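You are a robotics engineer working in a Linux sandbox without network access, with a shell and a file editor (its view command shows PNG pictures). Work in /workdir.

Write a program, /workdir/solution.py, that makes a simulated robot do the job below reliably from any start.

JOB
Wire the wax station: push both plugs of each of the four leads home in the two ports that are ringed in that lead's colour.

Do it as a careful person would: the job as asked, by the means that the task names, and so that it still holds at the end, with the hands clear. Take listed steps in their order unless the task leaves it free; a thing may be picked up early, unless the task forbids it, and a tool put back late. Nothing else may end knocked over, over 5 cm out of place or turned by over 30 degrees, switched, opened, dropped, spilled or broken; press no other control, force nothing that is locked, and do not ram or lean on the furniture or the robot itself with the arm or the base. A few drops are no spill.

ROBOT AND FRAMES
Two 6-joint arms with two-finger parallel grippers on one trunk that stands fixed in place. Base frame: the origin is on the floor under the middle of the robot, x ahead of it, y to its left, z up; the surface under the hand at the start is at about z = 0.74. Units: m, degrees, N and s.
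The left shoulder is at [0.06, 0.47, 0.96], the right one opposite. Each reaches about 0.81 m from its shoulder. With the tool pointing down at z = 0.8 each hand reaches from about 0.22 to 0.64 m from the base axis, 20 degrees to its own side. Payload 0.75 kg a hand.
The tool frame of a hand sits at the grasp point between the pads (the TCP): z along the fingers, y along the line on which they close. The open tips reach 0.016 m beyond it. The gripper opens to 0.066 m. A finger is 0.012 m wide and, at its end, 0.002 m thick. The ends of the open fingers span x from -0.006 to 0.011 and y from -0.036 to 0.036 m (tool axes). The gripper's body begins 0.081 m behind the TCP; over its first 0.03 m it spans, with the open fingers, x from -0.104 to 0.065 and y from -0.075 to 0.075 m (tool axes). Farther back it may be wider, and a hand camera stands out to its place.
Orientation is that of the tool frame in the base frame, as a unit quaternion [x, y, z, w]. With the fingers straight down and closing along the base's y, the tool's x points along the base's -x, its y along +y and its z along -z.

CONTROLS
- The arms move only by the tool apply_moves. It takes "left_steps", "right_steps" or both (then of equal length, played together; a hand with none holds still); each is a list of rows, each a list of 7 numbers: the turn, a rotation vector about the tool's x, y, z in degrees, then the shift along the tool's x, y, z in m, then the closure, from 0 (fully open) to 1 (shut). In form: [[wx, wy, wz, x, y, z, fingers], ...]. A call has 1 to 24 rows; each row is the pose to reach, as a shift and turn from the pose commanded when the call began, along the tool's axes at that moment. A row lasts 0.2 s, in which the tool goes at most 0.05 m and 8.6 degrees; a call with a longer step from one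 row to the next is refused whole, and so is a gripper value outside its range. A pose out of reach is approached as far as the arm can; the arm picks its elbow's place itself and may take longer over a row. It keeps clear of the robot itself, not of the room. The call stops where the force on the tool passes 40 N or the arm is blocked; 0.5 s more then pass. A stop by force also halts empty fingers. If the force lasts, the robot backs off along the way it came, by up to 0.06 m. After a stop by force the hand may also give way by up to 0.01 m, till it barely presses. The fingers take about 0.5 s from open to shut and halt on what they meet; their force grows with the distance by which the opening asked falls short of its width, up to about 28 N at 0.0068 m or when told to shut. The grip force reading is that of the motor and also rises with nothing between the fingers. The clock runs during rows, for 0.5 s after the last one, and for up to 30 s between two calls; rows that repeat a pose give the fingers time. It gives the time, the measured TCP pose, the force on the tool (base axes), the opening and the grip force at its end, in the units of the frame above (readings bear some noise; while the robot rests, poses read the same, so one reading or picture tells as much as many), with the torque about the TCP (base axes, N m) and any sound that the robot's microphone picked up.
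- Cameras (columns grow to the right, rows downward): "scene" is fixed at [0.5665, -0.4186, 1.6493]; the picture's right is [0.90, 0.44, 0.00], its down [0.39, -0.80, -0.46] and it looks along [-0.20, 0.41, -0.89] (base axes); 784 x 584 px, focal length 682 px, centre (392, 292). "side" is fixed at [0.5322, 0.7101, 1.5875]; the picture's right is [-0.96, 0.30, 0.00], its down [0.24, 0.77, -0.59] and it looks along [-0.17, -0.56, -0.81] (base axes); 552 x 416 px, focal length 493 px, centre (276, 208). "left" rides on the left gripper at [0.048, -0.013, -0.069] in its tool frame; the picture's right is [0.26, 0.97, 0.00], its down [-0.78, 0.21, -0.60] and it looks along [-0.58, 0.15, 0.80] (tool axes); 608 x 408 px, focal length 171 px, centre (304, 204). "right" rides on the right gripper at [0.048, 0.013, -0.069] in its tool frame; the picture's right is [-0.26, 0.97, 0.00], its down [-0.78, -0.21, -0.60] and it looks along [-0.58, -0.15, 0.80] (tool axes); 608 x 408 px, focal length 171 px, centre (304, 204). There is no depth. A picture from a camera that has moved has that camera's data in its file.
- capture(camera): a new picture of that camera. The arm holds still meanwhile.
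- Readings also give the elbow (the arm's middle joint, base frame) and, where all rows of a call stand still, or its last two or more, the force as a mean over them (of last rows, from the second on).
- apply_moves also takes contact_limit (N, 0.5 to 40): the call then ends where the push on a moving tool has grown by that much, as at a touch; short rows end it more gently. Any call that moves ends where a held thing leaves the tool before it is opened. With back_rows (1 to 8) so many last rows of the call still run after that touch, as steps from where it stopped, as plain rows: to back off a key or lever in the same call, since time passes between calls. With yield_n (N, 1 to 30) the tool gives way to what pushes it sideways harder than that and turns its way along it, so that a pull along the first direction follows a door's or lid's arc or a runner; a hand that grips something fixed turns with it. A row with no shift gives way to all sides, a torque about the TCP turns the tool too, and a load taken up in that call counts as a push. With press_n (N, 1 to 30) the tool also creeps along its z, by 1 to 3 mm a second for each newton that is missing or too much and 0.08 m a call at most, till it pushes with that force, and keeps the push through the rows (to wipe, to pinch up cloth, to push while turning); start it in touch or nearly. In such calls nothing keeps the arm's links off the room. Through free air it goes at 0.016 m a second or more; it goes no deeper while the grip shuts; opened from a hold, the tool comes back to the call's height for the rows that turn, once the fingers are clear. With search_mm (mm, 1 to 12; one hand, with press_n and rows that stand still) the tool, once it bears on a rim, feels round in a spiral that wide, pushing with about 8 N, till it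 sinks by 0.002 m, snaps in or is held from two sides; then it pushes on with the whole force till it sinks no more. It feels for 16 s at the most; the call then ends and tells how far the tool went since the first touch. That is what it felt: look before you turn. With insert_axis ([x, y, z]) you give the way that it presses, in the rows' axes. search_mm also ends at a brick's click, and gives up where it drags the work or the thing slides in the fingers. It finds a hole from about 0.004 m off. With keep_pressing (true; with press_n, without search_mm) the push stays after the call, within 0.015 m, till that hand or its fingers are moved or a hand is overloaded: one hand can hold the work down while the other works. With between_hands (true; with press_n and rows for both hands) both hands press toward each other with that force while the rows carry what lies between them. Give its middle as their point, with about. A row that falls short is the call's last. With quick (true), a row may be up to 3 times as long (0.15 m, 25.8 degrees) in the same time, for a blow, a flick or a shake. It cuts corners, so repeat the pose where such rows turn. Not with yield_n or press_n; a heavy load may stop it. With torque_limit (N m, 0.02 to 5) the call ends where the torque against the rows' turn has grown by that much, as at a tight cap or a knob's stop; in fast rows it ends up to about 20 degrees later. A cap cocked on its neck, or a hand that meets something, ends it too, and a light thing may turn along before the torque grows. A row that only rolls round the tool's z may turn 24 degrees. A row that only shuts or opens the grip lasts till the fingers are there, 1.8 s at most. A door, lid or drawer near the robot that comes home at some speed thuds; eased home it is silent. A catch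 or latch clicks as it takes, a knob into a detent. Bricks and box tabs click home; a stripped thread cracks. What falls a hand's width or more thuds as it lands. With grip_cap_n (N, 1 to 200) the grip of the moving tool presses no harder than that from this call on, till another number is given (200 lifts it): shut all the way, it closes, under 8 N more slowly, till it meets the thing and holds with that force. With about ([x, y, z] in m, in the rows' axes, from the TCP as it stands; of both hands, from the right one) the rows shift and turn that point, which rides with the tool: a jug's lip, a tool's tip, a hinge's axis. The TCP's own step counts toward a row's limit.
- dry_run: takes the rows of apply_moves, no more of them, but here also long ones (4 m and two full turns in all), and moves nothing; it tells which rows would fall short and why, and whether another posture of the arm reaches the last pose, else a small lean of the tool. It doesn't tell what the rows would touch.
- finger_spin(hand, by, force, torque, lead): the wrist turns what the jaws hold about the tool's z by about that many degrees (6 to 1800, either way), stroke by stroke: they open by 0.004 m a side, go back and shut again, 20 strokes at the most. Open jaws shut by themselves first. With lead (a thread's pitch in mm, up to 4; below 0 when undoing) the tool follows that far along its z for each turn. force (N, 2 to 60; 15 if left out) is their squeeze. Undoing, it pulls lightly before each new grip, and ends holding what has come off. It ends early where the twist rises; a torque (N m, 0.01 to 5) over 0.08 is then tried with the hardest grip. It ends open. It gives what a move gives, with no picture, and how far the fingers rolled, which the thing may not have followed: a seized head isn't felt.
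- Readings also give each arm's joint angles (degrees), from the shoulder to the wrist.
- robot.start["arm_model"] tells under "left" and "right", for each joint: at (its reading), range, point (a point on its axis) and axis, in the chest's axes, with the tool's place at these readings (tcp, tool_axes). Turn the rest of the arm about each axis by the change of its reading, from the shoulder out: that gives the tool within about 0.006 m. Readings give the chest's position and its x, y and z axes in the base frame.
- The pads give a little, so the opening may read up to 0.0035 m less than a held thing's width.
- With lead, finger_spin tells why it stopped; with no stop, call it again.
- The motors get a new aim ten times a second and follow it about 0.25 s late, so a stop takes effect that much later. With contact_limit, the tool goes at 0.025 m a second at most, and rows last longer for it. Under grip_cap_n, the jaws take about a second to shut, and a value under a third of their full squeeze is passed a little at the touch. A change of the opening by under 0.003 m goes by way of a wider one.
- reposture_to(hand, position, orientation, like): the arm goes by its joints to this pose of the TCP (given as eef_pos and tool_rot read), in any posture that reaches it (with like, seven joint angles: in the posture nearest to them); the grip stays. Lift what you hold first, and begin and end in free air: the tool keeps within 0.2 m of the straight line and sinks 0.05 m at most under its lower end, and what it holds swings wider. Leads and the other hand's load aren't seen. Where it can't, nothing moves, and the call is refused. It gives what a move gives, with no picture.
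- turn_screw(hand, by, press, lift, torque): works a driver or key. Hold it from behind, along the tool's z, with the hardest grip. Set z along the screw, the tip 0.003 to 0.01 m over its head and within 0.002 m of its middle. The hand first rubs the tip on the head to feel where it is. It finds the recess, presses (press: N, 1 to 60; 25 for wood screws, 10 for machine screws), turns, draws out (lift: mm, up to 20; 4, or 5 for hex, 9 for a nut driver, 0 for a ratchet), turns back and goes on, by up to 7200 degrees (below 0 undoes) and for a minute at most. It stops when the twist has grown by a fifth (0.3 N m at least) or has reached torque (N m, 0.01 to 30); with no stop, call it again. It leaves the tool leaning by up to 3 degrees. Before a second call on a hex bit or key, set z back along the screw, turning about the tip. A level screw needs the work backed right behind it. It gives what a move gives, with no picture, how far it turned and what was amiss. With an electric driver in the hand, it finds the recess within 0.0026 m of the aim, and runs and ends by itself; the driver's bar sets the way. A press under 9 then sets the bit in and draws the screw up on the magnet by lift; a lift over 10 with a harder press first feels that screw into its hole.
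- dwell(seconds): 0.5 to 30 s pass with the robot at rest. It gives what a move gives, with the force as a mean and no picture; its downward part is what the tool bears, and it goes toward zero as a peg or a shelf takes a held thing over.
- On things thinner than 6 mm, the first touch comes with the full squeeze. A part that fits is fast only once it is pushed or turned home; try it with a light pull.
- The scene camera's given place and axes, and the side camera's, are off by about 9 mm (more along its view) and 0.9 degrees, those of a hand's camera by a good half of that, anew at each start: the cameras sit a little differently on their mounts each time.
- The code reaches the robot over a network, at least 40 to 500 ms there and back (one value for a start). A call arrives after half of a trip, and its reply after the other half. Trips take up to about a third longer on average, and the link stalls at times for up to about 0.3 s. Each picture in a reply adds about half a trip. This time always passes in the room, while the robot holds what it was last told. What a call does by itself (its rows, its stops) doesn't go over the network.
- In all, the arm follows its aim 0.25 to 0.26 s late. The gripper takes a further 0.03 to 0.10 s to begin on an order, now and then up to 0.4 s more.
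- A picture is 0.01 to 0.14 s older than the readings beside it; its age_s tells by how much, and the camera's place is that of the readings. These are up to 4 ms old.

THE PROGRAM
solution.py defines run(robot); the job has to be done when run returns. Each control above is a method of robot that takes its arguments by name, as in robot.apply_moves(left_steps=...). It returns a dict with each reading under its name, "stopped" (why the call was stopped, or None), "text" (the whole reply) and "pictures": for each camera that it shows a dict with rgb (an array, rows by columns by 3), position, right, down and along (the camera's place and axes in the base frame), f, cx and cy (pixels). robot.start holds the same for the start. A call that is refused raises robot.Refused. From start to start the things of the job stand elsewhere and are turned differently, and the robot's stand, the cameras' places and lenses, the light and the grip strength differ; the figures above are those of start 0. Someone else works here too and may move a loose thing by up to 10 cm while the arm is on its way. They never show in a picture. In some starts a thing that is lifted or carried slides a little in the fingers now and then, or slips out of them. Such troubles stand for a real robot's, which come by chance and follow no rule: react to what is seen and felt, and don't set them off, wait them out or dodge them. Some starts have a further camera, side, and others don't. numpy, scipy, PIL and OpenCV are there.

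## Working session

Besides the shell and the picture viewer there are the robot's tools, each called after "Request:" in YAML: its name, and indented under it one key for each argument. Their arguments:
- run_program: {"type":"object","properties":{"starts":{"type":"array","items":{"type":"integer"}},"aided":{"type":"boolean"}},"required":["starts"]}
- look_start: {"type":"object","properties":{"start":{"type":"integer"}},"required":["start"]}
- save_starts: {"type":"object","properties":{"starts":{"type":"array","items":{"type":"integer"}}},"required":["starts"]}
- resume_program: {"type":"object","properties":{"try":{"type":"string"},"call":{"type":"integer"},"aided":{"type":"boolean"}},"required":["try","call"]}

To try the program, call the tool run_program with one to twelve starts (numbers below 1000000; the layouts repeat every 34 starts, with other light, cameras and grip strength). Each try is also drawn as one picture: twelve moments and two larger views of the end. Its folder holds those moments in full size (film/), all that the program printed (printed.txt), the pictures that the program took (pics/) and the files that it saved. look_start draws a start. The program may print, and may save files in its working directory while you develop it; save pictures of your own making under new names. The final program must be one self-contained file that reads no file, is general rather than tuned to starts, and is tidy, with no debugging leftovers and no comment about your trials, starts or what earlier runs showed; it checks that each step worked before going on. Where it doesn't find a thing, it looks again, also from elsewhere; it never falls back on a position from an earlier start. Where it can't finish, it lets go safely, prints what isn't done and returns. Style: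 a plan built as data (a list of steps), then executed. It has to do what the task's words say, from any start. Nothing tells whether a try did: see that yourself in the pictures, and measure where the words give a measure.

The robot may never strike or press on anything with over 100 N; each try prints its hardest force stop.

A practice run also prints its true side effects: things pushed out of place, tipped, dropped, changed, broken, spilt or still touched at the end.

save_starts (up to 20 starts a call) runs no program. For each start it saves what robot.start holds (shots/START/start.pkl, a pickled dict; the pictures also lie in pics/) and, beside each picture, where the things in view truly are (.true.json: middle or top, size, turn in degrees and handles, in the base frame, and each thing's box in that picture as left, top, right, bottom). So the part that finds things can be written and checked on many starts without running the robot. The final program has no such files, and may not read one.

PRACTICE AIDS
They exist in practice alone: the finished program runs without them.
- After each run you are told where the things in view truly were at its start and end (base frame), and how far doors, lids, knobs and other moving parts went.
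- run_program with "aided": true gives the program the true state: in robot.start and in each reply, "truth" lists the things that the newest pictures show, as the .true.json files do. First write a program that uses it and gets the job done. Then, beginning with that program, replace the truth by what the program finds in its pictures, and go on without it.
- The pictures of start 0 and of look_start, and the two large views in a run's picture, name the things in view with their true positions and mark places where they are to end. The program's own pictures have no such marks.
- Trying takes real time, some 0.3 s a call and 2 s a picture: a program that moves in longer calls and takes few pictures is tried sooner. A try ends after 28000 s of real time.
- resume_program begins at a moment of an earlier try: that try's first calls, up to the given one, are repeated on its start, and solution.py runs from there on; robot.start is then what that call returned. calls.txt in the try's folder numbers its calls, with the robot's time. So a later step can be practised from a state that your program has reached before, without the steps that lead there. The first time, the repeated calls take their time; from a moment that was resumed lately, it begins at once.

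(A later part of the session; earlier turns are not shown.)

```bash
cd /workdir && cat src/50_planning.py
```

```text
# ---------------------------------------------------------------- choosing grips, postures and routes

HOVER, ARRIVAL = 0.032, 0.03
LEAD_LENGTH, SLACK_SPAN, TOW = 0.49, 0.42, 0.14
ROLLS = np.arange(-40, 41, 5) * DEG
DETOUR = 1.5


@dataclass(eq=False)
class Grip:
    """A way of taking a plug: how it then lies in the tool frame, and how the hand comes down on it."""
    hold: Plug
    roll: float
    gap: float
    press: float
    footprint: np.ndarray
    firm: bool
    cost: float


def make_grip(firm, tilt, roll, along, gap, floor=0.0):
    """Grip with the fingertips at floor over the table; given in degrees and millimetres.

    A negative tilt turns the hand round. Only a firm grip, which leans well forward, can seat a plug.
    """
    axes = attitude(np.pi * (tilt < 0), abs(tilt) * DEG)
    position = along / 1000 * X - axes @ [0.001, 0, 0.0125]
    fingers = np.vstack([finger_points(2 * PLUG_RADIUS, side) for side in (1, -1)])
    lowest = ((position + fingers @ axes.T) @ about(X, roll * DEG)[2]).min()
    position[2] += (floor / 1000 - PLUG_RADIUS - lowest) / np.cos(roll * DEG)
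    middle = along - 0.12 * tilt
    cost = abs(roll) / 30 + abs(along) / 20 + (24 - gap) / 15 + floor / 10
    cost += (30 - tilt) / 25 if firm else DETOUR + 0.1 * (tilt < 0)
    return Grip(Plug("", np.zeros(3), np.eye(3)).seen_from(position, axes), roll * DEG, gap / 1000,
                0.0 if floor else 0.0025, patch((middle - 7.5, middle + 7.5), (0.75, 8 if floor else gap / 2 + 3.5)),
                firm, cost)


GRIPS = sorted((make_grip(*choice) for choice in itertools.chain(
    itertools.product([True], (30, 22), (0, 8, -8, 15, -15), (0, 3, -3), (24, 19)),
    itertools.product([False], (5, -5, 25, -25), (0, 12, -12, 24, -24), (0, 8, -8, -19), [19]),
    itertools.product([False], (5, -5), [0], (0, 8, -8), [19], [4.5]))), key=lambda grip: grip.cost)
BEST_GRIP = GRIPS[0]


@dataclass(eq=False)
class Move:
    """Which arm takes a plug, and how. With a roll it seats the plug; without, it lays it down handier.

    On the way it tows the tail, if one is given: the lead's other plug, which cannot be taken where it is.
    """
    cost: float
    plug: Plug
    port: Port
    arm: Arm
    grip: Grip
    roll: float = None
    tail: Plug = None

    @property
    def kind(self):
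        return "lay" if self.roll is None else "seat"


def tool_pose(plug, hold, roll=0.0, height=0.0):
    """Pose of the tool that holds a level plug in its place, rolled about it and raised off it."""
    turn = frame_along(plug.axes[..., 0]) @ about(X, roll)
    axes = turn @ hold.axes.T
    return plug.centre + height * turn[..., 2] - axes @ hold.centre, axes


def strain(arm, *poses):
    """Cost of taking up these poses: nothing at ease, 1 at the ends of the joints' ranges."""
    margin = np.min([joint_margin(arm.solve(*pose)) for pose in poses], axis=0)
    return np.where(margin > 0, (1 - margin / (16 * DEG)).clip(0), np.inf)


def posed(points, position, axes):
    return position[..., None, :] + points @ transposed(axes)


def squeeze(table, gap, *poses, ample=0.008):
    """Cost of the hand's nearness to fixed things in these poses."""
    room = np.min([table.clearance(posed(hand_points(gap), *pose)) for pose in poses], axis=0)
    return np.where(room > 0, (1 - room / ample).clip(0), np.inf)


def seating(table, arm, port, hold, rolls=ROLLS):
    """Cost and roll of the best way for an arm to seat a plug that it holds so."""
    poses = [tool_pose(port.plug(depth), hold, rolls, height) for depth, height in ((0, 0), (-ARRIVAL, 0), (0, HOVER))]
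    costs = strain(arm, *poses) + squeeze(table, OPEN_GAP, *poses, ample=0.005) + 0.5 * (rolls / (40 * DEG)) ** 2
    return costs.min(), rolls[costs.argmin()]


def boxed_in(table, plug):
    """Whether a plug lies too near fixed things for a firm grip."""
    return squeeze(table, OPEN_GAP, tool_pose(plug, BEST_GRIP.hold, np.array([-15, 0, 15]) * DEG)).min() > 0.6


def best_move(table, plug, port, past):
    """The cheapest way to get a plug into its port or on its way there; what past moves tried costs more."""
    grips = Counter(move.grip for move in past if move.plug.resembles(plug))
    kinds = Counter(move.kind for move in past if move.port is port)
    seats, best = {}, Move(np.inf, plug, port, None, None)
    for grip in GRIPS:
        if grip.cost >= best.cost:
            break
        poses = [tool_pose(plug, grip.hold, grip.roll, height) for height in (0, HOVER)]
        crowd = table.crowding(plug, grip.footprint, own_from=0.0095)
        base = grip.cost + 0.7 * grips[grip] + min(25 * crowd, 1.5) + 5 * crowd
        if base < best.cost:
            base += 1.5 * squeeze(table, grip.gap, *poses)
        for arm in table.row.arms.values() if base < best.cost else ():
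            cost, roll = base + strain(arm, *poses), None
            options = [(cost + DETOUR * grip.firm + 0.5 * kinds["lay"], None)]
            if grip.firm and cost < best.cost:
                key = arm, grip.hold.axes.tobytes()
                seats[key] = seats.get(key) or seating(table, arm, port, grip.hold)
                options.append((cost + seats[key][0] + 0.5 * kinds["seat"], seats[key][1]))
            cost, roll = min(options, key=lambda option: option[0])
            if cost < best.cost:
                best = Move(cost, plug, port, arm, grip, roll)
    return best


def best_spot(table, move):
    """A free place to lay the held plug, from which it can be taken firmly and seated."""
    row, hold = table.row, move.arm.hold
    now = move.arm.held()
    grid = np.array(list(itertools.product(np.arange(0.26, move.port.position[0] - 0.07, 0.02),
                                           np.arange(-0.5, 0.51, 0.02), np.arange(-90, 91, 30) * DEG)))
    spots = Plug(move.port.colour, np.c_[grid[:, :2], np.full(len(grid), row.table + PLUG_RADIUS)],
                 about(Z, grid[:, 2]))
    laying, taking = ([tool_pose(spots, held, 0.0, height) for height in (0, HOVER)] for held in (hold, BEST_GRIP.hold))
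    costs = strain(move.arm, *laying) + 3 * norm(spots.centre - now.centre) + 0.5 * norm(spots.axes[..., 0] - now.axes[:, 0])
    costs += np.min([seating(table, arm, move.port, BEST_GRIP.hold)[0] + strain(arm, *taking)
                     for arm in row.arms.values()], axis=0)
    costs += 20 * table.crowding(spots, patch((-30, 33), (0.75, 22))[::5])
    anchors = [port.plug().centre for port in row.ports if port.colour == spots.colour and port.filled]
    anchors += [plug.centre for plug in table.plugs if plug.colour == spots.colour]
    for anchor in anchors:
        span, bend = norm(spots.centre - anchor), norm(unit(spots.centre - anchor) - spots.axes[..., 0])
        costs += 15 * (span + 0.1 * bend - SLACK_SPAN).clip(0) + 2 * (0.75 * SLACK_SPAN - span).clip(0) + 0.7 * bend
    for k in np.argsort(costs)[:np.isfinite(costs).sum()]:
        poses = [(positions[k], axes[k]) for positions, axes in laying + taking]
        if squeeze(table, OPEN_GAP, *poses, ample=0.012) == 0:
            return Plug(spots.colour, spots.centre[k], spots.axes[k])
    raise Setback("there is no free place to lay the plug")


def towing_pose(table, arm, tail):
    """Where to take the held plug, so that its lead draws the plug at its tail out into the open."""
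    now = arm.held()
    grid = np.array(list(itertools.product(np.arange(0.26, 0.45, 0.03), np.arange(-0.6, 0.61, 0.02),
                                           table.row.table + np.arange(0.07, 0.3, 0.05), np.arange(-90, 91, 45) * DEG)))
    pull = grid[:, :3] - tail.centre
    towed = tail.centre + unit(pull * [1, 1, 0]) * (norm(pull) - LEAD_LENGTH).clip(0)[:, None]
    positions, axes = tool_pose(Plug(tail.colour, grid[:, :3], about(Z, grid[:, 3])), arm.hold)
    middle = table.row.ports[0].position[0] - 0.15
    costs = (strain(arm, (positions, axes)) + 30 * abs(norm(pull) - LEAD_LENGTH - TOW) + 20 * abs(towed[:, 0] - middle)
             + 4 * grid[:, 2] + 2 * norm(grid[:, :3] - now.centre) + 0.3 * abs(grid[:, 3] - heading(now.axes[:, 0])))
    return positions[costs.argmin()], axes[costs.argmin()]


def viewpoint(table, arm, target, distance):
    """Cost and pose of the best way for a hand's camera to look down on the target, past the fingers."""
    tilt, roll, farther = np.array(list(itertools.product(np.arange(-15, 36, 10) * DEG, np.arange(-40, 41, 10) * DEG,
                                                          (0, 0.05, 0.1)))).T
    axes, ray = attitude(0.0, tilt, roll), about(Y, -8 * DEG)[:, 2]
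    positions = target - apply(axes, camera_mount(arm.side)[0] + (distance + farther[:, None]) * ray)
    costs = (strain(arm, (positions, axes)) + squeeze(table, OPEN_GAP, (positions, axes), ample=0.03) * 3
             + 5 * (1 + (axes @ ray)[:, 2]) + 4 * farther)
    return costs.min(), positions[costs.argmin()], axes[costs.argmin()]


def route(table, arm, goal, gap):
    """A joint path to the goal that arches over the leads and keeps the hand off all fixed things."""
    points = hand_points(gap) if arm.hold is None else np.r_[hand_points(gap), arm.hold.points(PLUG_WHOLE[::4])]
    phase = np.linspace(0, np.pi, 33)[:, None]
    share, arch = (1 - np.cos(phase)) / 2, np.sin(phase)
    swing = arm.joints + share * (goal - arm.joints)
    curve, axes = arm.pose(swing)
    line = curve[0] + share * (curve[-1] - curve[0])
    best, best_slack = None, -0.008
    for (up, back), base, solved in itertools.product(
            ((0, 0), (0.02, 0), (0.04, 0), (0.06, 0.03), (0.1, 0), (0.1, 0.06), (0.16, 0.1)), (line, curve), (6, 3)):
        path = np.c_[arm.solve(base + arch * (up * Z - back * table.row.inward), axes)[:, :solved], swing[:, solved:]]
        margins = joint_margin(path)
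        if margins.min() < min(margins[0], margins[-1], 0) - 3 * DEG or abs(np.diff(path, axis=0)).max() > 25 * DEG:
            continue
        positions, turns = arm.pose(path)
        hands = posed(points, positions, turns)
        room = np.array([table.clearance(hands), hands[..., 2].min(axis=-1) - table.row.table - 0.045])
        needed = np.minimum(*(room[:, [end]] + 0.35 * norm(positions - positions[end]) for end in (0, -1)))
        slack = (room - needed.clip(max=0.015)).min()
        if slack > -0.002:
            return path
        if slack > best_slack:
            best, best_slack = path, slack
    if best is None:
        raise Setback(f"the {arm.name} arm has no clear way")
    return best
```

```bash
cd /workdir && cat src/60_job.py
```

```text
# ---------------------------------------------------------------- the job

# Poses of the left hand from which the rings are sighted, mirrored for the right: x, y, z, yaw, tilt.
PARK = (0.32, 0.45, 1.02, 0, 0)
SURVEYS = [
    [(0.44, 0.40, 0.97, 0, 25), (0.36, 0.22, 0.92, 0, 40), (0.36, 0.13, 0.83, 90, 40), (0.36, 0.05, 0.92, 90, 5),
     (0.44, -0.03, 0.97, 0, 40), (0.36, 0.05, 0.87, -90, 5), (0.43, 0.13, 0.92, 0, 25), PARK],
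    [(0.40, y, 0.90, 10, 22) for y in (0.48, 0.36, 0.24, 0.12, 0.02)] + [PARK],
    [(0.38, y, 0.87, -40, 20) for y in (0.55, 0.42, 0.30, 0.18, 0.06)] + [PARK]]
# Places (x, y) looked at in search of plugs, and the camera's distance from them.
SEARCHES = [([(0.30, 0.42), (0.44, 0.42), (0.44, 0.14), (0.30, 0.14)], 0.26),
            ([(0.36, 0.58), (0.24, 0.30), (0.48, 0.30), (0.38, 0.20), (0.48, 0.06), (0.24, 0.06)], 0.19)]
# Shifts across the port (left, up) at which the pin is offered to it, and the forces of a push.
NUDGES = np.array([(0, 0), (0, 0), (0, 0.0015), (0, -0.0015), (0.0015, 0), (-0.0015, 0)])
FORCES = (4, 8, 12, 16, 20, 24, 28, 32, 36)
# How far the readings advance, and rise, for each newton of a push on something that does not yield.
ARM_GIVE, ARM_RISE = 0.0001, 0.00004
TOW_FORCE = 25
HOPELESS = 5.0
MOST_TRIES, MOST_TOWS, MOST_PLANS = 12, 3, 200


def departures(*sizes):
    """Starts for fit_plug: the guess itself, and both ways by each size, or twice that, in its own direction."""
    return np.r_[np.zeros((1, 5)), [way * row for row in np.diag(sizes) if row.any() for way in (1, -1, 2, -2)]]


class Job:
    """Builds plans, as lists of (step, arguments...), from what is known so far, and carries them out."""

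    def __init__(self, robot):
        self.robot = robot
        self.arms = {side: Arm(robot, side) for side in NAMES}
        self.row = Row(self.arms)
        self.table = Table(self.row)
        self.views, self.past, self.tries, self.busy = [], [], Counter(), 1

    # ---- plans

    def next_plan(self):
        """The next list of steps; empty once all is done, or nothing more can be."""
        ports = self.row.ports
        if not ports:
            return self.plan_survey()
        self.listen()
        if any(port.state == "unsure" for port in ports):
            return self.plan_inspection("unsure")
        if self.missing() and not self.tries["search"]:
            return self.plan_search()
        move = min(filter(None, map(self.lead_move, HUES)), key=self.patience, default=None)
        if move is not None:
            return self.plan_move(move) if move.plug.fresh else [(self.review, move.plug)]
        return self.plan_search() or self.plan_inspection("pushed")

    def plan_inspection(self, state):
        return [(self.inspect, port) for port in self.row.ports[::self.busy] if port.state == state]

    def plan_survey(self):
        self.tries["survey"] += 1
        if self.tries["survey"] > len(SURVEYS):
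            return []
        poses = SURVEYS[self.tries["survey"] - 1]
        sightings = [(self.sight, arm, pose) for arm in self.arms.values() for pose in poses]
        return sightings + [(self.calibrate,)] + self.search_steps(*SEARCHES[0])

    def plan_search(self):
        if not self.missing() or self.tries["search"] >= 2 * len(SEARCHES):
            return []
        self.tries["search"] += 1
        return self.search_steps(*SEARCHES[(self.tries["search"] - 1) % len(SEARCHES)])

    def search_steps(self, places, distance):
        return [(self.search, x, side * y, distance) for side in (self.busy, -self.busy) for x, y in places]

    def plan_move(self, move):
        take = [(self.begin, move), (self.hover, move), (self.grasp, move)]
        finish = [(self.let_go, move.arm), (self.inspect, move.port, move)]
        if move.port.filled and move.tail is None and (move.port.snapped or self.tries[move.port, "press"] % 3):
            return take + [(self.press, move, move.port)] + finish
        take += [(self.draw_out if move.port.filled else self.lift, move)]
        if move.tail is not None:
            take += [(self.tow, move)]
        if move.kind == "lay":
            return take + [(self.lay_down, move), (self.let_go, move.arm)]
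        return take + [(self.seat, move)] + finish

    def lead_move(self, colour):
        """The best next move for one lead, if it needs any."""
        plugs = sorted((plug for plug in self.table.plugs if plug.colour == colour), key=lambda plug: -plug.centre[1])
        ports = self.row.free(colour)
        if len(plugs) == 1:
            ports.sort(key=lambda port: norm(port.position - plugs[0].centre - 0.25 * plugs[0].axes[:, 0]))
        moves = [best_move(self.table, plug, port, self.past) for plug, port in zip(plugs, ports)]
        stuck = [move.plug for move in moves if self.tries[colour, "tow"] < MOST_TOWS
                 and (boxed_in(self.table, move.plug) or move.cost > HOPELESS)]
        for move in moves:
            move.tail = next((plug for plug in stuck if plug is not move.plug), None)
        for port in self.row.ports:
            if port.colour == colour and (port.state == "loose" or port.filled and stuck):
                moves.append(replace(self.port_move(port), tail=stuck[0] if stuck else None, cost=HOPELESS * bool(stuck)))

        def drawbacks(move):
            if move.port.filled:
                return move.cost
            drag = sum(max(norm(move.port.position - plug.centre) - SLACK_SPAN, 0)
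                       for plug in plugs if plug is not move.plug)
            return (move.cost + 0.4 * (not move.plug.fresh) + 0.2 * (move.arm.side != self.busy)
                    + 8 * self.table.crowding(move.plug, patch((6, 27), (0.75, 6)), own_from=0.01)
                    + (20 * drag if move.tail is None else -3)
                    - 2 * (self.row.distance(move.plug) < 0.09 and move.plug not in stuck))

        return min((move for move in moves if np.isfinite(move.cost) and self.tries[move.port] < MOST_TRIES),
                   key=drawbacks, default=None)

    def patience(self, move):
        """How well a move can wait. A lead half done or to be towed goes first, then the one nearest to the ports."""
        colour = move.port.colour
        distances = [self.row.distance(plug) for plug in self.table.plugs if plug.colour == colour]
        return (10 * min(distances, default=0) + 0.5 * move.cost + 0.2 * (not move.plug.fresh)
                + 2.5 * (len(self.row.free(colour)) == 2 and move.tail is None))

    def port_move(self, port):
        """The best way to take hold of the plug in a port."""
        (cost, roll), arm = min(((seating(self.table, arm, port, BEST_GRIP.hold), arm) for arm in self.arms.values()),
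                                key=lambda pair: pair[0][0])
        return Move(cost, port.plug(), port, arm, replace(BEST_GRIP, roll=roll, press=0.0), roll)

    def missing(self):
        return any(sum(plug.colour == port.colour for plug in self.table.plugs) < len(self.row.free(port.colour))
                   for port in self.row.ports if not port.filled and self.tries[port] < MOST_TRIES)

    def execute(self, plan):
        """Runs the steps in turn; after a setback it frees the hands and leaves the rest."""
        for step, *arguments in plan:
            try:
                step(*arguments)
            except (Setback, self.robot.Refused) as reason:
                print(f"Step '{step.__name__}' failed: {reason}.")
                if step != self.sight and step != self.search:
                    return self.recover(arguments)

    def recover(self, arguments):
        for move in arguments:
            if isinstance(move, Move) and move.arm.closure > 0.9:
                if move.arm.hold is not None and move.arm.gap > EMPTY_GAP:
                    self.execute([(self.lay_down_anyhow, move.arm, move.port)])
                self.execute([(self.let_go, move.arm)])

    # ---- moving and looking

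    def station(self, arm, pose):
        x, y, z, yaw, tilt = pose
        return np.array([x, arm.side * y, z]), attitude(arm.side * yaw * DEG, tilt * DEG)

    def travel(self, arm, position, axes, gap=None):
        goal = arm.solve(position, axes)
        if not np.isfinite(goal).all():
            raise Setback(f"out of the {arm.name} arm's reach")
        arm.follow(route(self.table, arm, goal, max(arm.gap, gap or 0))[1:], gap)

    def park(self, arm):
        position, axes = self.station(arm, PARK)
        if norm(arm.pose()[0] - position) > 0.05:
            self.travel(arm, position, axes)

    def go(self, arm, position, axes, gap=None):
        """Takes a hand to a pose, with the other one out of its way."""
        self.park(self.arms[-arm.side])
        self.busy = arm.side
        self.travel(arm, position, axes, gap)

    def look(self, arm):
        view = arm.look()
        self.row.note(view)
        return view

    def sight(self, arm, pose):
        self.go(arm, *self.station(arm, pose), gap=0.0)
        self.views.append(self.look(arm))

    def calibrate(self):
        if not self.row.discover():
            raise Setback("not all rings are in sight")
        self.row.calibrate(reach=0.06)
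        self.row.calibrate()
        for view in self.views:
            view.locate()
            self.table.study(view)

    def look_down(self, target, distance):
        options = [(*viewpoint(self.table, arm, target, distance), arm) for arm in self.arms.values()]
        cost, position, axes, arm = min(options, key=lambda option: option[0] + 0.5 * (option[3].side != self.busy))
        if not np.isfinite(cost):
            raise Setback("no hand can look there")
        self.go(arm, position, axes, gap=OPEN_GAP)
        self.table.study(self.look(arm))

    def search(self, x, y, distance):
        if self.missing():
            self.look_down(np.array([x, y, self.row.table]), distance)

    def review(self, plug):
        """Sees afresh how a plug lies, and what lies round it."""
        self.table.plugs.remove(plug)
        self.look_down(plug.centre, 0.19)

    # ---- handling a plug

    def begin(self, move):
        """Counts the try, and marks all that it may disturb to be seen again."""
        print(f"{move.port.colour.capitalize()} plug, {move.arm.name} hand: {move.kind} it.")
        self.past.append(move)
        self.tries[move.port] += 1
        self.tries["search"] = 0
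        for plug in self.table.plugs:
            plug.fresh = False
        for port in self.row.ports:
            port.state = "pushed" if port.state == "home" else port.state
        self.row.calibrate()

    def hover(self, move):
        """Stops just over the plug and sees exactly how it lies."""
        arm, grip, thought = move.arm, move.grip, move.plug
        self.go(arm, *tool_pose(thought, grip.hold, grip.roll, HOVER), gap=grip.gap)
        view = self.look(arm)
        if move.port.filled:
            move.plug = self.find_seated(move.port, view)
            return
        fits = fit_loose_plug(view, thought, view.clear(), starts=departures(0.005, 0.004, 0, 0, 0))
        plug, sureness = max(fits, key=lambda fit: fit[1])
        if sureness < 0.46:
            self.table.doubts.append(thought)
            raise Setback("the plug is not where it was")
        self.table.plugs.remove(thought)
        if (norm((plug.centre - thought.centre)[:2]) > 0.015 or plug.axes[:, 0] @ thought.axes[:, 0] < 0.85
                or squeeze(self.table, grip.gap, tool_pose(plug, grip.hold, grip.roll)) > 1):
            self.table.plugs.append(plug)
            raise Setback("the plug lies otherwise than it seemed")
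        move.plug = plug

    def grasp(self, move):
        arm, grip = move.arm, move.grip
        press = np.clip(grip.press + self.row.table + PLUG_RADIUS - move.plug.centre[2], 0, grip.press)
        above, on = (tool_pose(move.plug, grip.hold, grip.roll, height) for height in (0.015, -press))
        down = unit(on[0] - above[0])
        arm.settle(*above, down, within=0.0012)
        arm.advance(*on, down, rows=3)
        arm.grip(0.0)
        if not (0.0095 < arm.gap < 0.0135 if move.kind == "seat" else arm.gap > EMPTY_GAP):
            if not move.port.filled:
                self.table.plugs.append(replace(move.plug, fresh=False))
            raise Setback("the fingers did not close on the plug alone")
        held = move.plug.seen_from(*arm.pose())
        along, across = unit(held.axes[:, 0] * [1, 0, 1]), grip.hold.axes[:, 1]
        arm.hold = Plug(held.colour, held.centre * [1, 0, 1], np.c_[along, across, np.cross(along, across)])

    def lift(self, move):
        """Draws the plug back from under whatever lies on its nose, and up."""
        back = -0.012 * frame_along(move.plug.axes[:, 0])[:, 0]
        tight = squeeze(self.table, move.arm.gap, (move.arm.pose()[0] + back + HOVER / 2 * Z, move.arm.pose()[1]))
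        move.arm.rise(HOVER, 0.0 if tight else back)
        move.arm.held()

    def tow(self, move):
        """Draws the lead's other plug out into the open, as far as it comes along easily."""
        arm, tail = move.arm, move.tail
        self.tries[move.port.colour, "tow"] += 1
        goal = arm.solve(*towing_pose(self.table, arm, tail))
        arm.follow(route(self.table, arm, goal, arm.gap)[1:], free=False, may_stop=True, contact_limit=TOW_FORCE)
        pull = arm.held().centre - tail.centre
        tail.centre = tail.centre + max(norm(pull) - LEAD_LENGTH, 0) * unit(pull * [1, 1, 0])

    def lay_down(self, move):
        arm, spot = move.arm, best_spot(self.table, move)
        self.go(arm, *tool_pose(spot, arm.hold, 0.0, HOVER))
        arm.advance(*tool_pose(spot, arm.hold), -Z, rows=4)
        self.table.plugs.append(replace(spot, fresh=False))

    def lay_down_anyhow(self, arm, port):
        self.lay_down(Move(0.0, None, port, arm, None))

    def let_go(self, arm):
        arm.hold = None
        arm.relax()
        arm.grip(OPEN_GAP)
        arm.rise(HOVER)

    # ---- seating a plug

    def listen(self):
        """What was heard since last asked. After a pop, any plug may have come out."""
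        heard = ""
        for arm in self.arms.values():
            heard, arm.heard = heard + arm.heard, ""
        for port in self.row.ports:
            if port.filled and "pop" in heard:
                port.state, port.snapped = "unsure", False
        return heard

    def find_held(self, arm, view):
        """Sees how the plug really lies between the fingers."""
        plug, share = fit_plug(view, arm.held(), (0.003, 0.0005, 0.0018, 0.12, 0.04),
                               view.clear(fingers=(-arm.side,)), departures(0.005, 0, 0.003, 10 * DEG, 0))
        if share < 0.36 or arm.gap < 0.008:
            raise Setback("the plug does not lie well in the fingers")
        arm.hold = plug.seen_from(*arm.pose())
        return plug

    def find_port(self, port, view, plug):
        """The port as this picture shows it, beside the plug."""
        return replace(port, position=port.position + ring_offset(view, port, view.clear(plugs=[plug])))

    def find_seated(self, port, view):
        """Sees from above how a port's plug sits, and sets the port's state by that.

        Each press that leaves it no deeper makes a small gap likelier to be an error of sight.
        """
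        self.listen()
        seen, clear = self.find_port(port, view, port.plug()), view.clear()
        plug, share = fit_plug(view, seen.plug(-0.001), (0.004, 0.001, 0.0007, 0.08, 0.08), clear,
                               departures(0.004, 0, 0, 0, 4 * DEG))
        if share < 0.5 and fill(view, seen.plug(-0.003), clear) < 0.5:
            port.state, port.snapped = "empty", False
            raise Setback(f"a {port.colour} port is empty")
        allowed = min(0.0007 + 0.0004 * self.tries[port, "press"], 0.0025 if port.snapped else 0.0012)
        home = port.snapped if share < 0.35 else -seen.gauge(plug)[0] < allowed
        port.state = "home" if home else "loose"
        return seen.plug() if share < 0.35 else plug

    def choose_roll(self, move, rolls):
        cost, move.roll = seating(self.table, move.arm, move.port, move.arm.hold, rolls)
        if not np.isfinite(cost):
            raise Setback("the plug cannot be seated as it lies in the fingers")

    def seat(self, move):
        """Lines the pin up with the port by sight and presses it in; after a miss it tries a little aside."""
        arm, port = move.arm, move.port
        for nudge in NUDGES:
            self.choose_roll(move, ROLLS)
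            self.go(arm, *tool_pose(port.plug(-ARRIVAL), arm.hold, move.roll))
            view = self.look(arm)
            target = self.find_port(port, view, self.find_held(arm, view))
            target.position = target.position + frame_along(target.axis)[:, 1:] @ nudge
            self.choose_roll(move, np.array([move.roll]))
            port.state = "unsure"
            self.offer(move, target)
            if self.press(move, target):
                return
            self.draw_out(move)
        raise Setback("the plug does not go in")

    def offer(self, move, target):
        """Brings the tip of the pin to the port's mouth in short steps. If it strays, it aims off and starts over."""
        arm, aim = move.arm, replace(target)
        for _ in range(3):
            poses = [tool_pose(aim.plug(-PINS[aim.colour] - short), arm.hold, move.roll)
                     for short in (0.012, 0.009, 0.006, 0.003, 0.0)]
            arm.settle(*poses[0], aim.axis, within=0.0015)
            for pose in poses[1:-1]:
                arm.creep(*pose, aim.axis)
            arm.advance(*poses[-1], aim.axis)
            _, astray = target.gauge(arm.held())
            if norm(astray) < 0.0013:
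                return
            aim.position = aim.position - 0.6 * astray

    def press(self, move, target):
        """Presses harder and harder till the plug snaps home, steering it back if it cocks.

        Tells whether the pin is in the port.
        """
        arm, port, aim = move.arm, move.port, replace(target)
        self.listen()
        port.state = "unsure"
        depth = start = target.gauge(arm.held())[0]
        for force in FORCES:
            arm.advance(*tool_pose(aim.plug(depth), arm.hold, move.roll), aim.axis, force)
            depth, astray = target.gauge(arm.held())
            if "snap" in self.listen():
                arm.advance(*tool_pose(aim.plug(depth), arm.hold, move.roll), aim.axis, force)
                port.snapped = True
                break
            outside = target is not port and depth < 0.003 - PINS[port.colour]
            if outside and (norm(astray) > 0.0045 or force > 10 and depth - start < ARM_GIVE * force):
                return False
            if depth > 0.003 or norm(astray) > 0.006:
                break
            astray = astray - ARM_RISE * force * Z
            aim.position = target.position - unit(astray) * np.clip(1.5 * (norm(astray) - 0.0008), 0, 0.003)
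        self.tries[port, "press"] += 1
        return True

    def draw_out(self, move):
        """Draws the pin straight out of the port, or off the face."""
        arm, port = move.arm, move.port
        self.listen()
        port.state, port.snapped = "unsure", False
        for force in (0, 0, 6, 12, 18, 18, 18, 18):
            if port.gauge(arm.held())[0] < -PINS[port.colour] - 0.003:
                port.state, arm.heard = "empty", ""
                return
            arm.advance(arm.pose()[0] - 0.007 * port.axis, arm.pose()[1], -port.axis, force)
        arm.hold = None
        raise Setback("the plug sticks in the port")

    def inspect(self, port, just_left=None):
        """Checks from above that a port's plug is home."""
        move, port.state = just_left or self.port_move(port), "pushed"
        if not just_left:
            self.go(move.arm, *tool_pose(move.plug, move.grip.hold, move.roll, HOVER), gap=OPEN_GAP)
        self.find_seated(port, move.arm.look())
        if port.state != "home":
            raise Setback(f"a {port.colour} plug is loose")

    def report(self):
        undone = [port for port in self.row.ports if port.state != "home"]
        if not self.row.ports:
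            print("Not done: the ports were not found, so no lead is wired.")
        elif not undone:
            print("Done: all eight plugs are home.")
        for port in undone:
            print(f"Not done: no plug is seen home in the {port.colour} port at y = {port.position[1]:.2f} m.")


def run(robot):
    job = Job(robot)
    for _ in range(MOST_PLANS):
        plan = job.next_plan()
        if not plan:
            break
        job.execute(plan)
    for arm in job.arms.values():
        job.execute([(job.park, arm), (arm.grip, FULL_GAP)])
    job.report()
```

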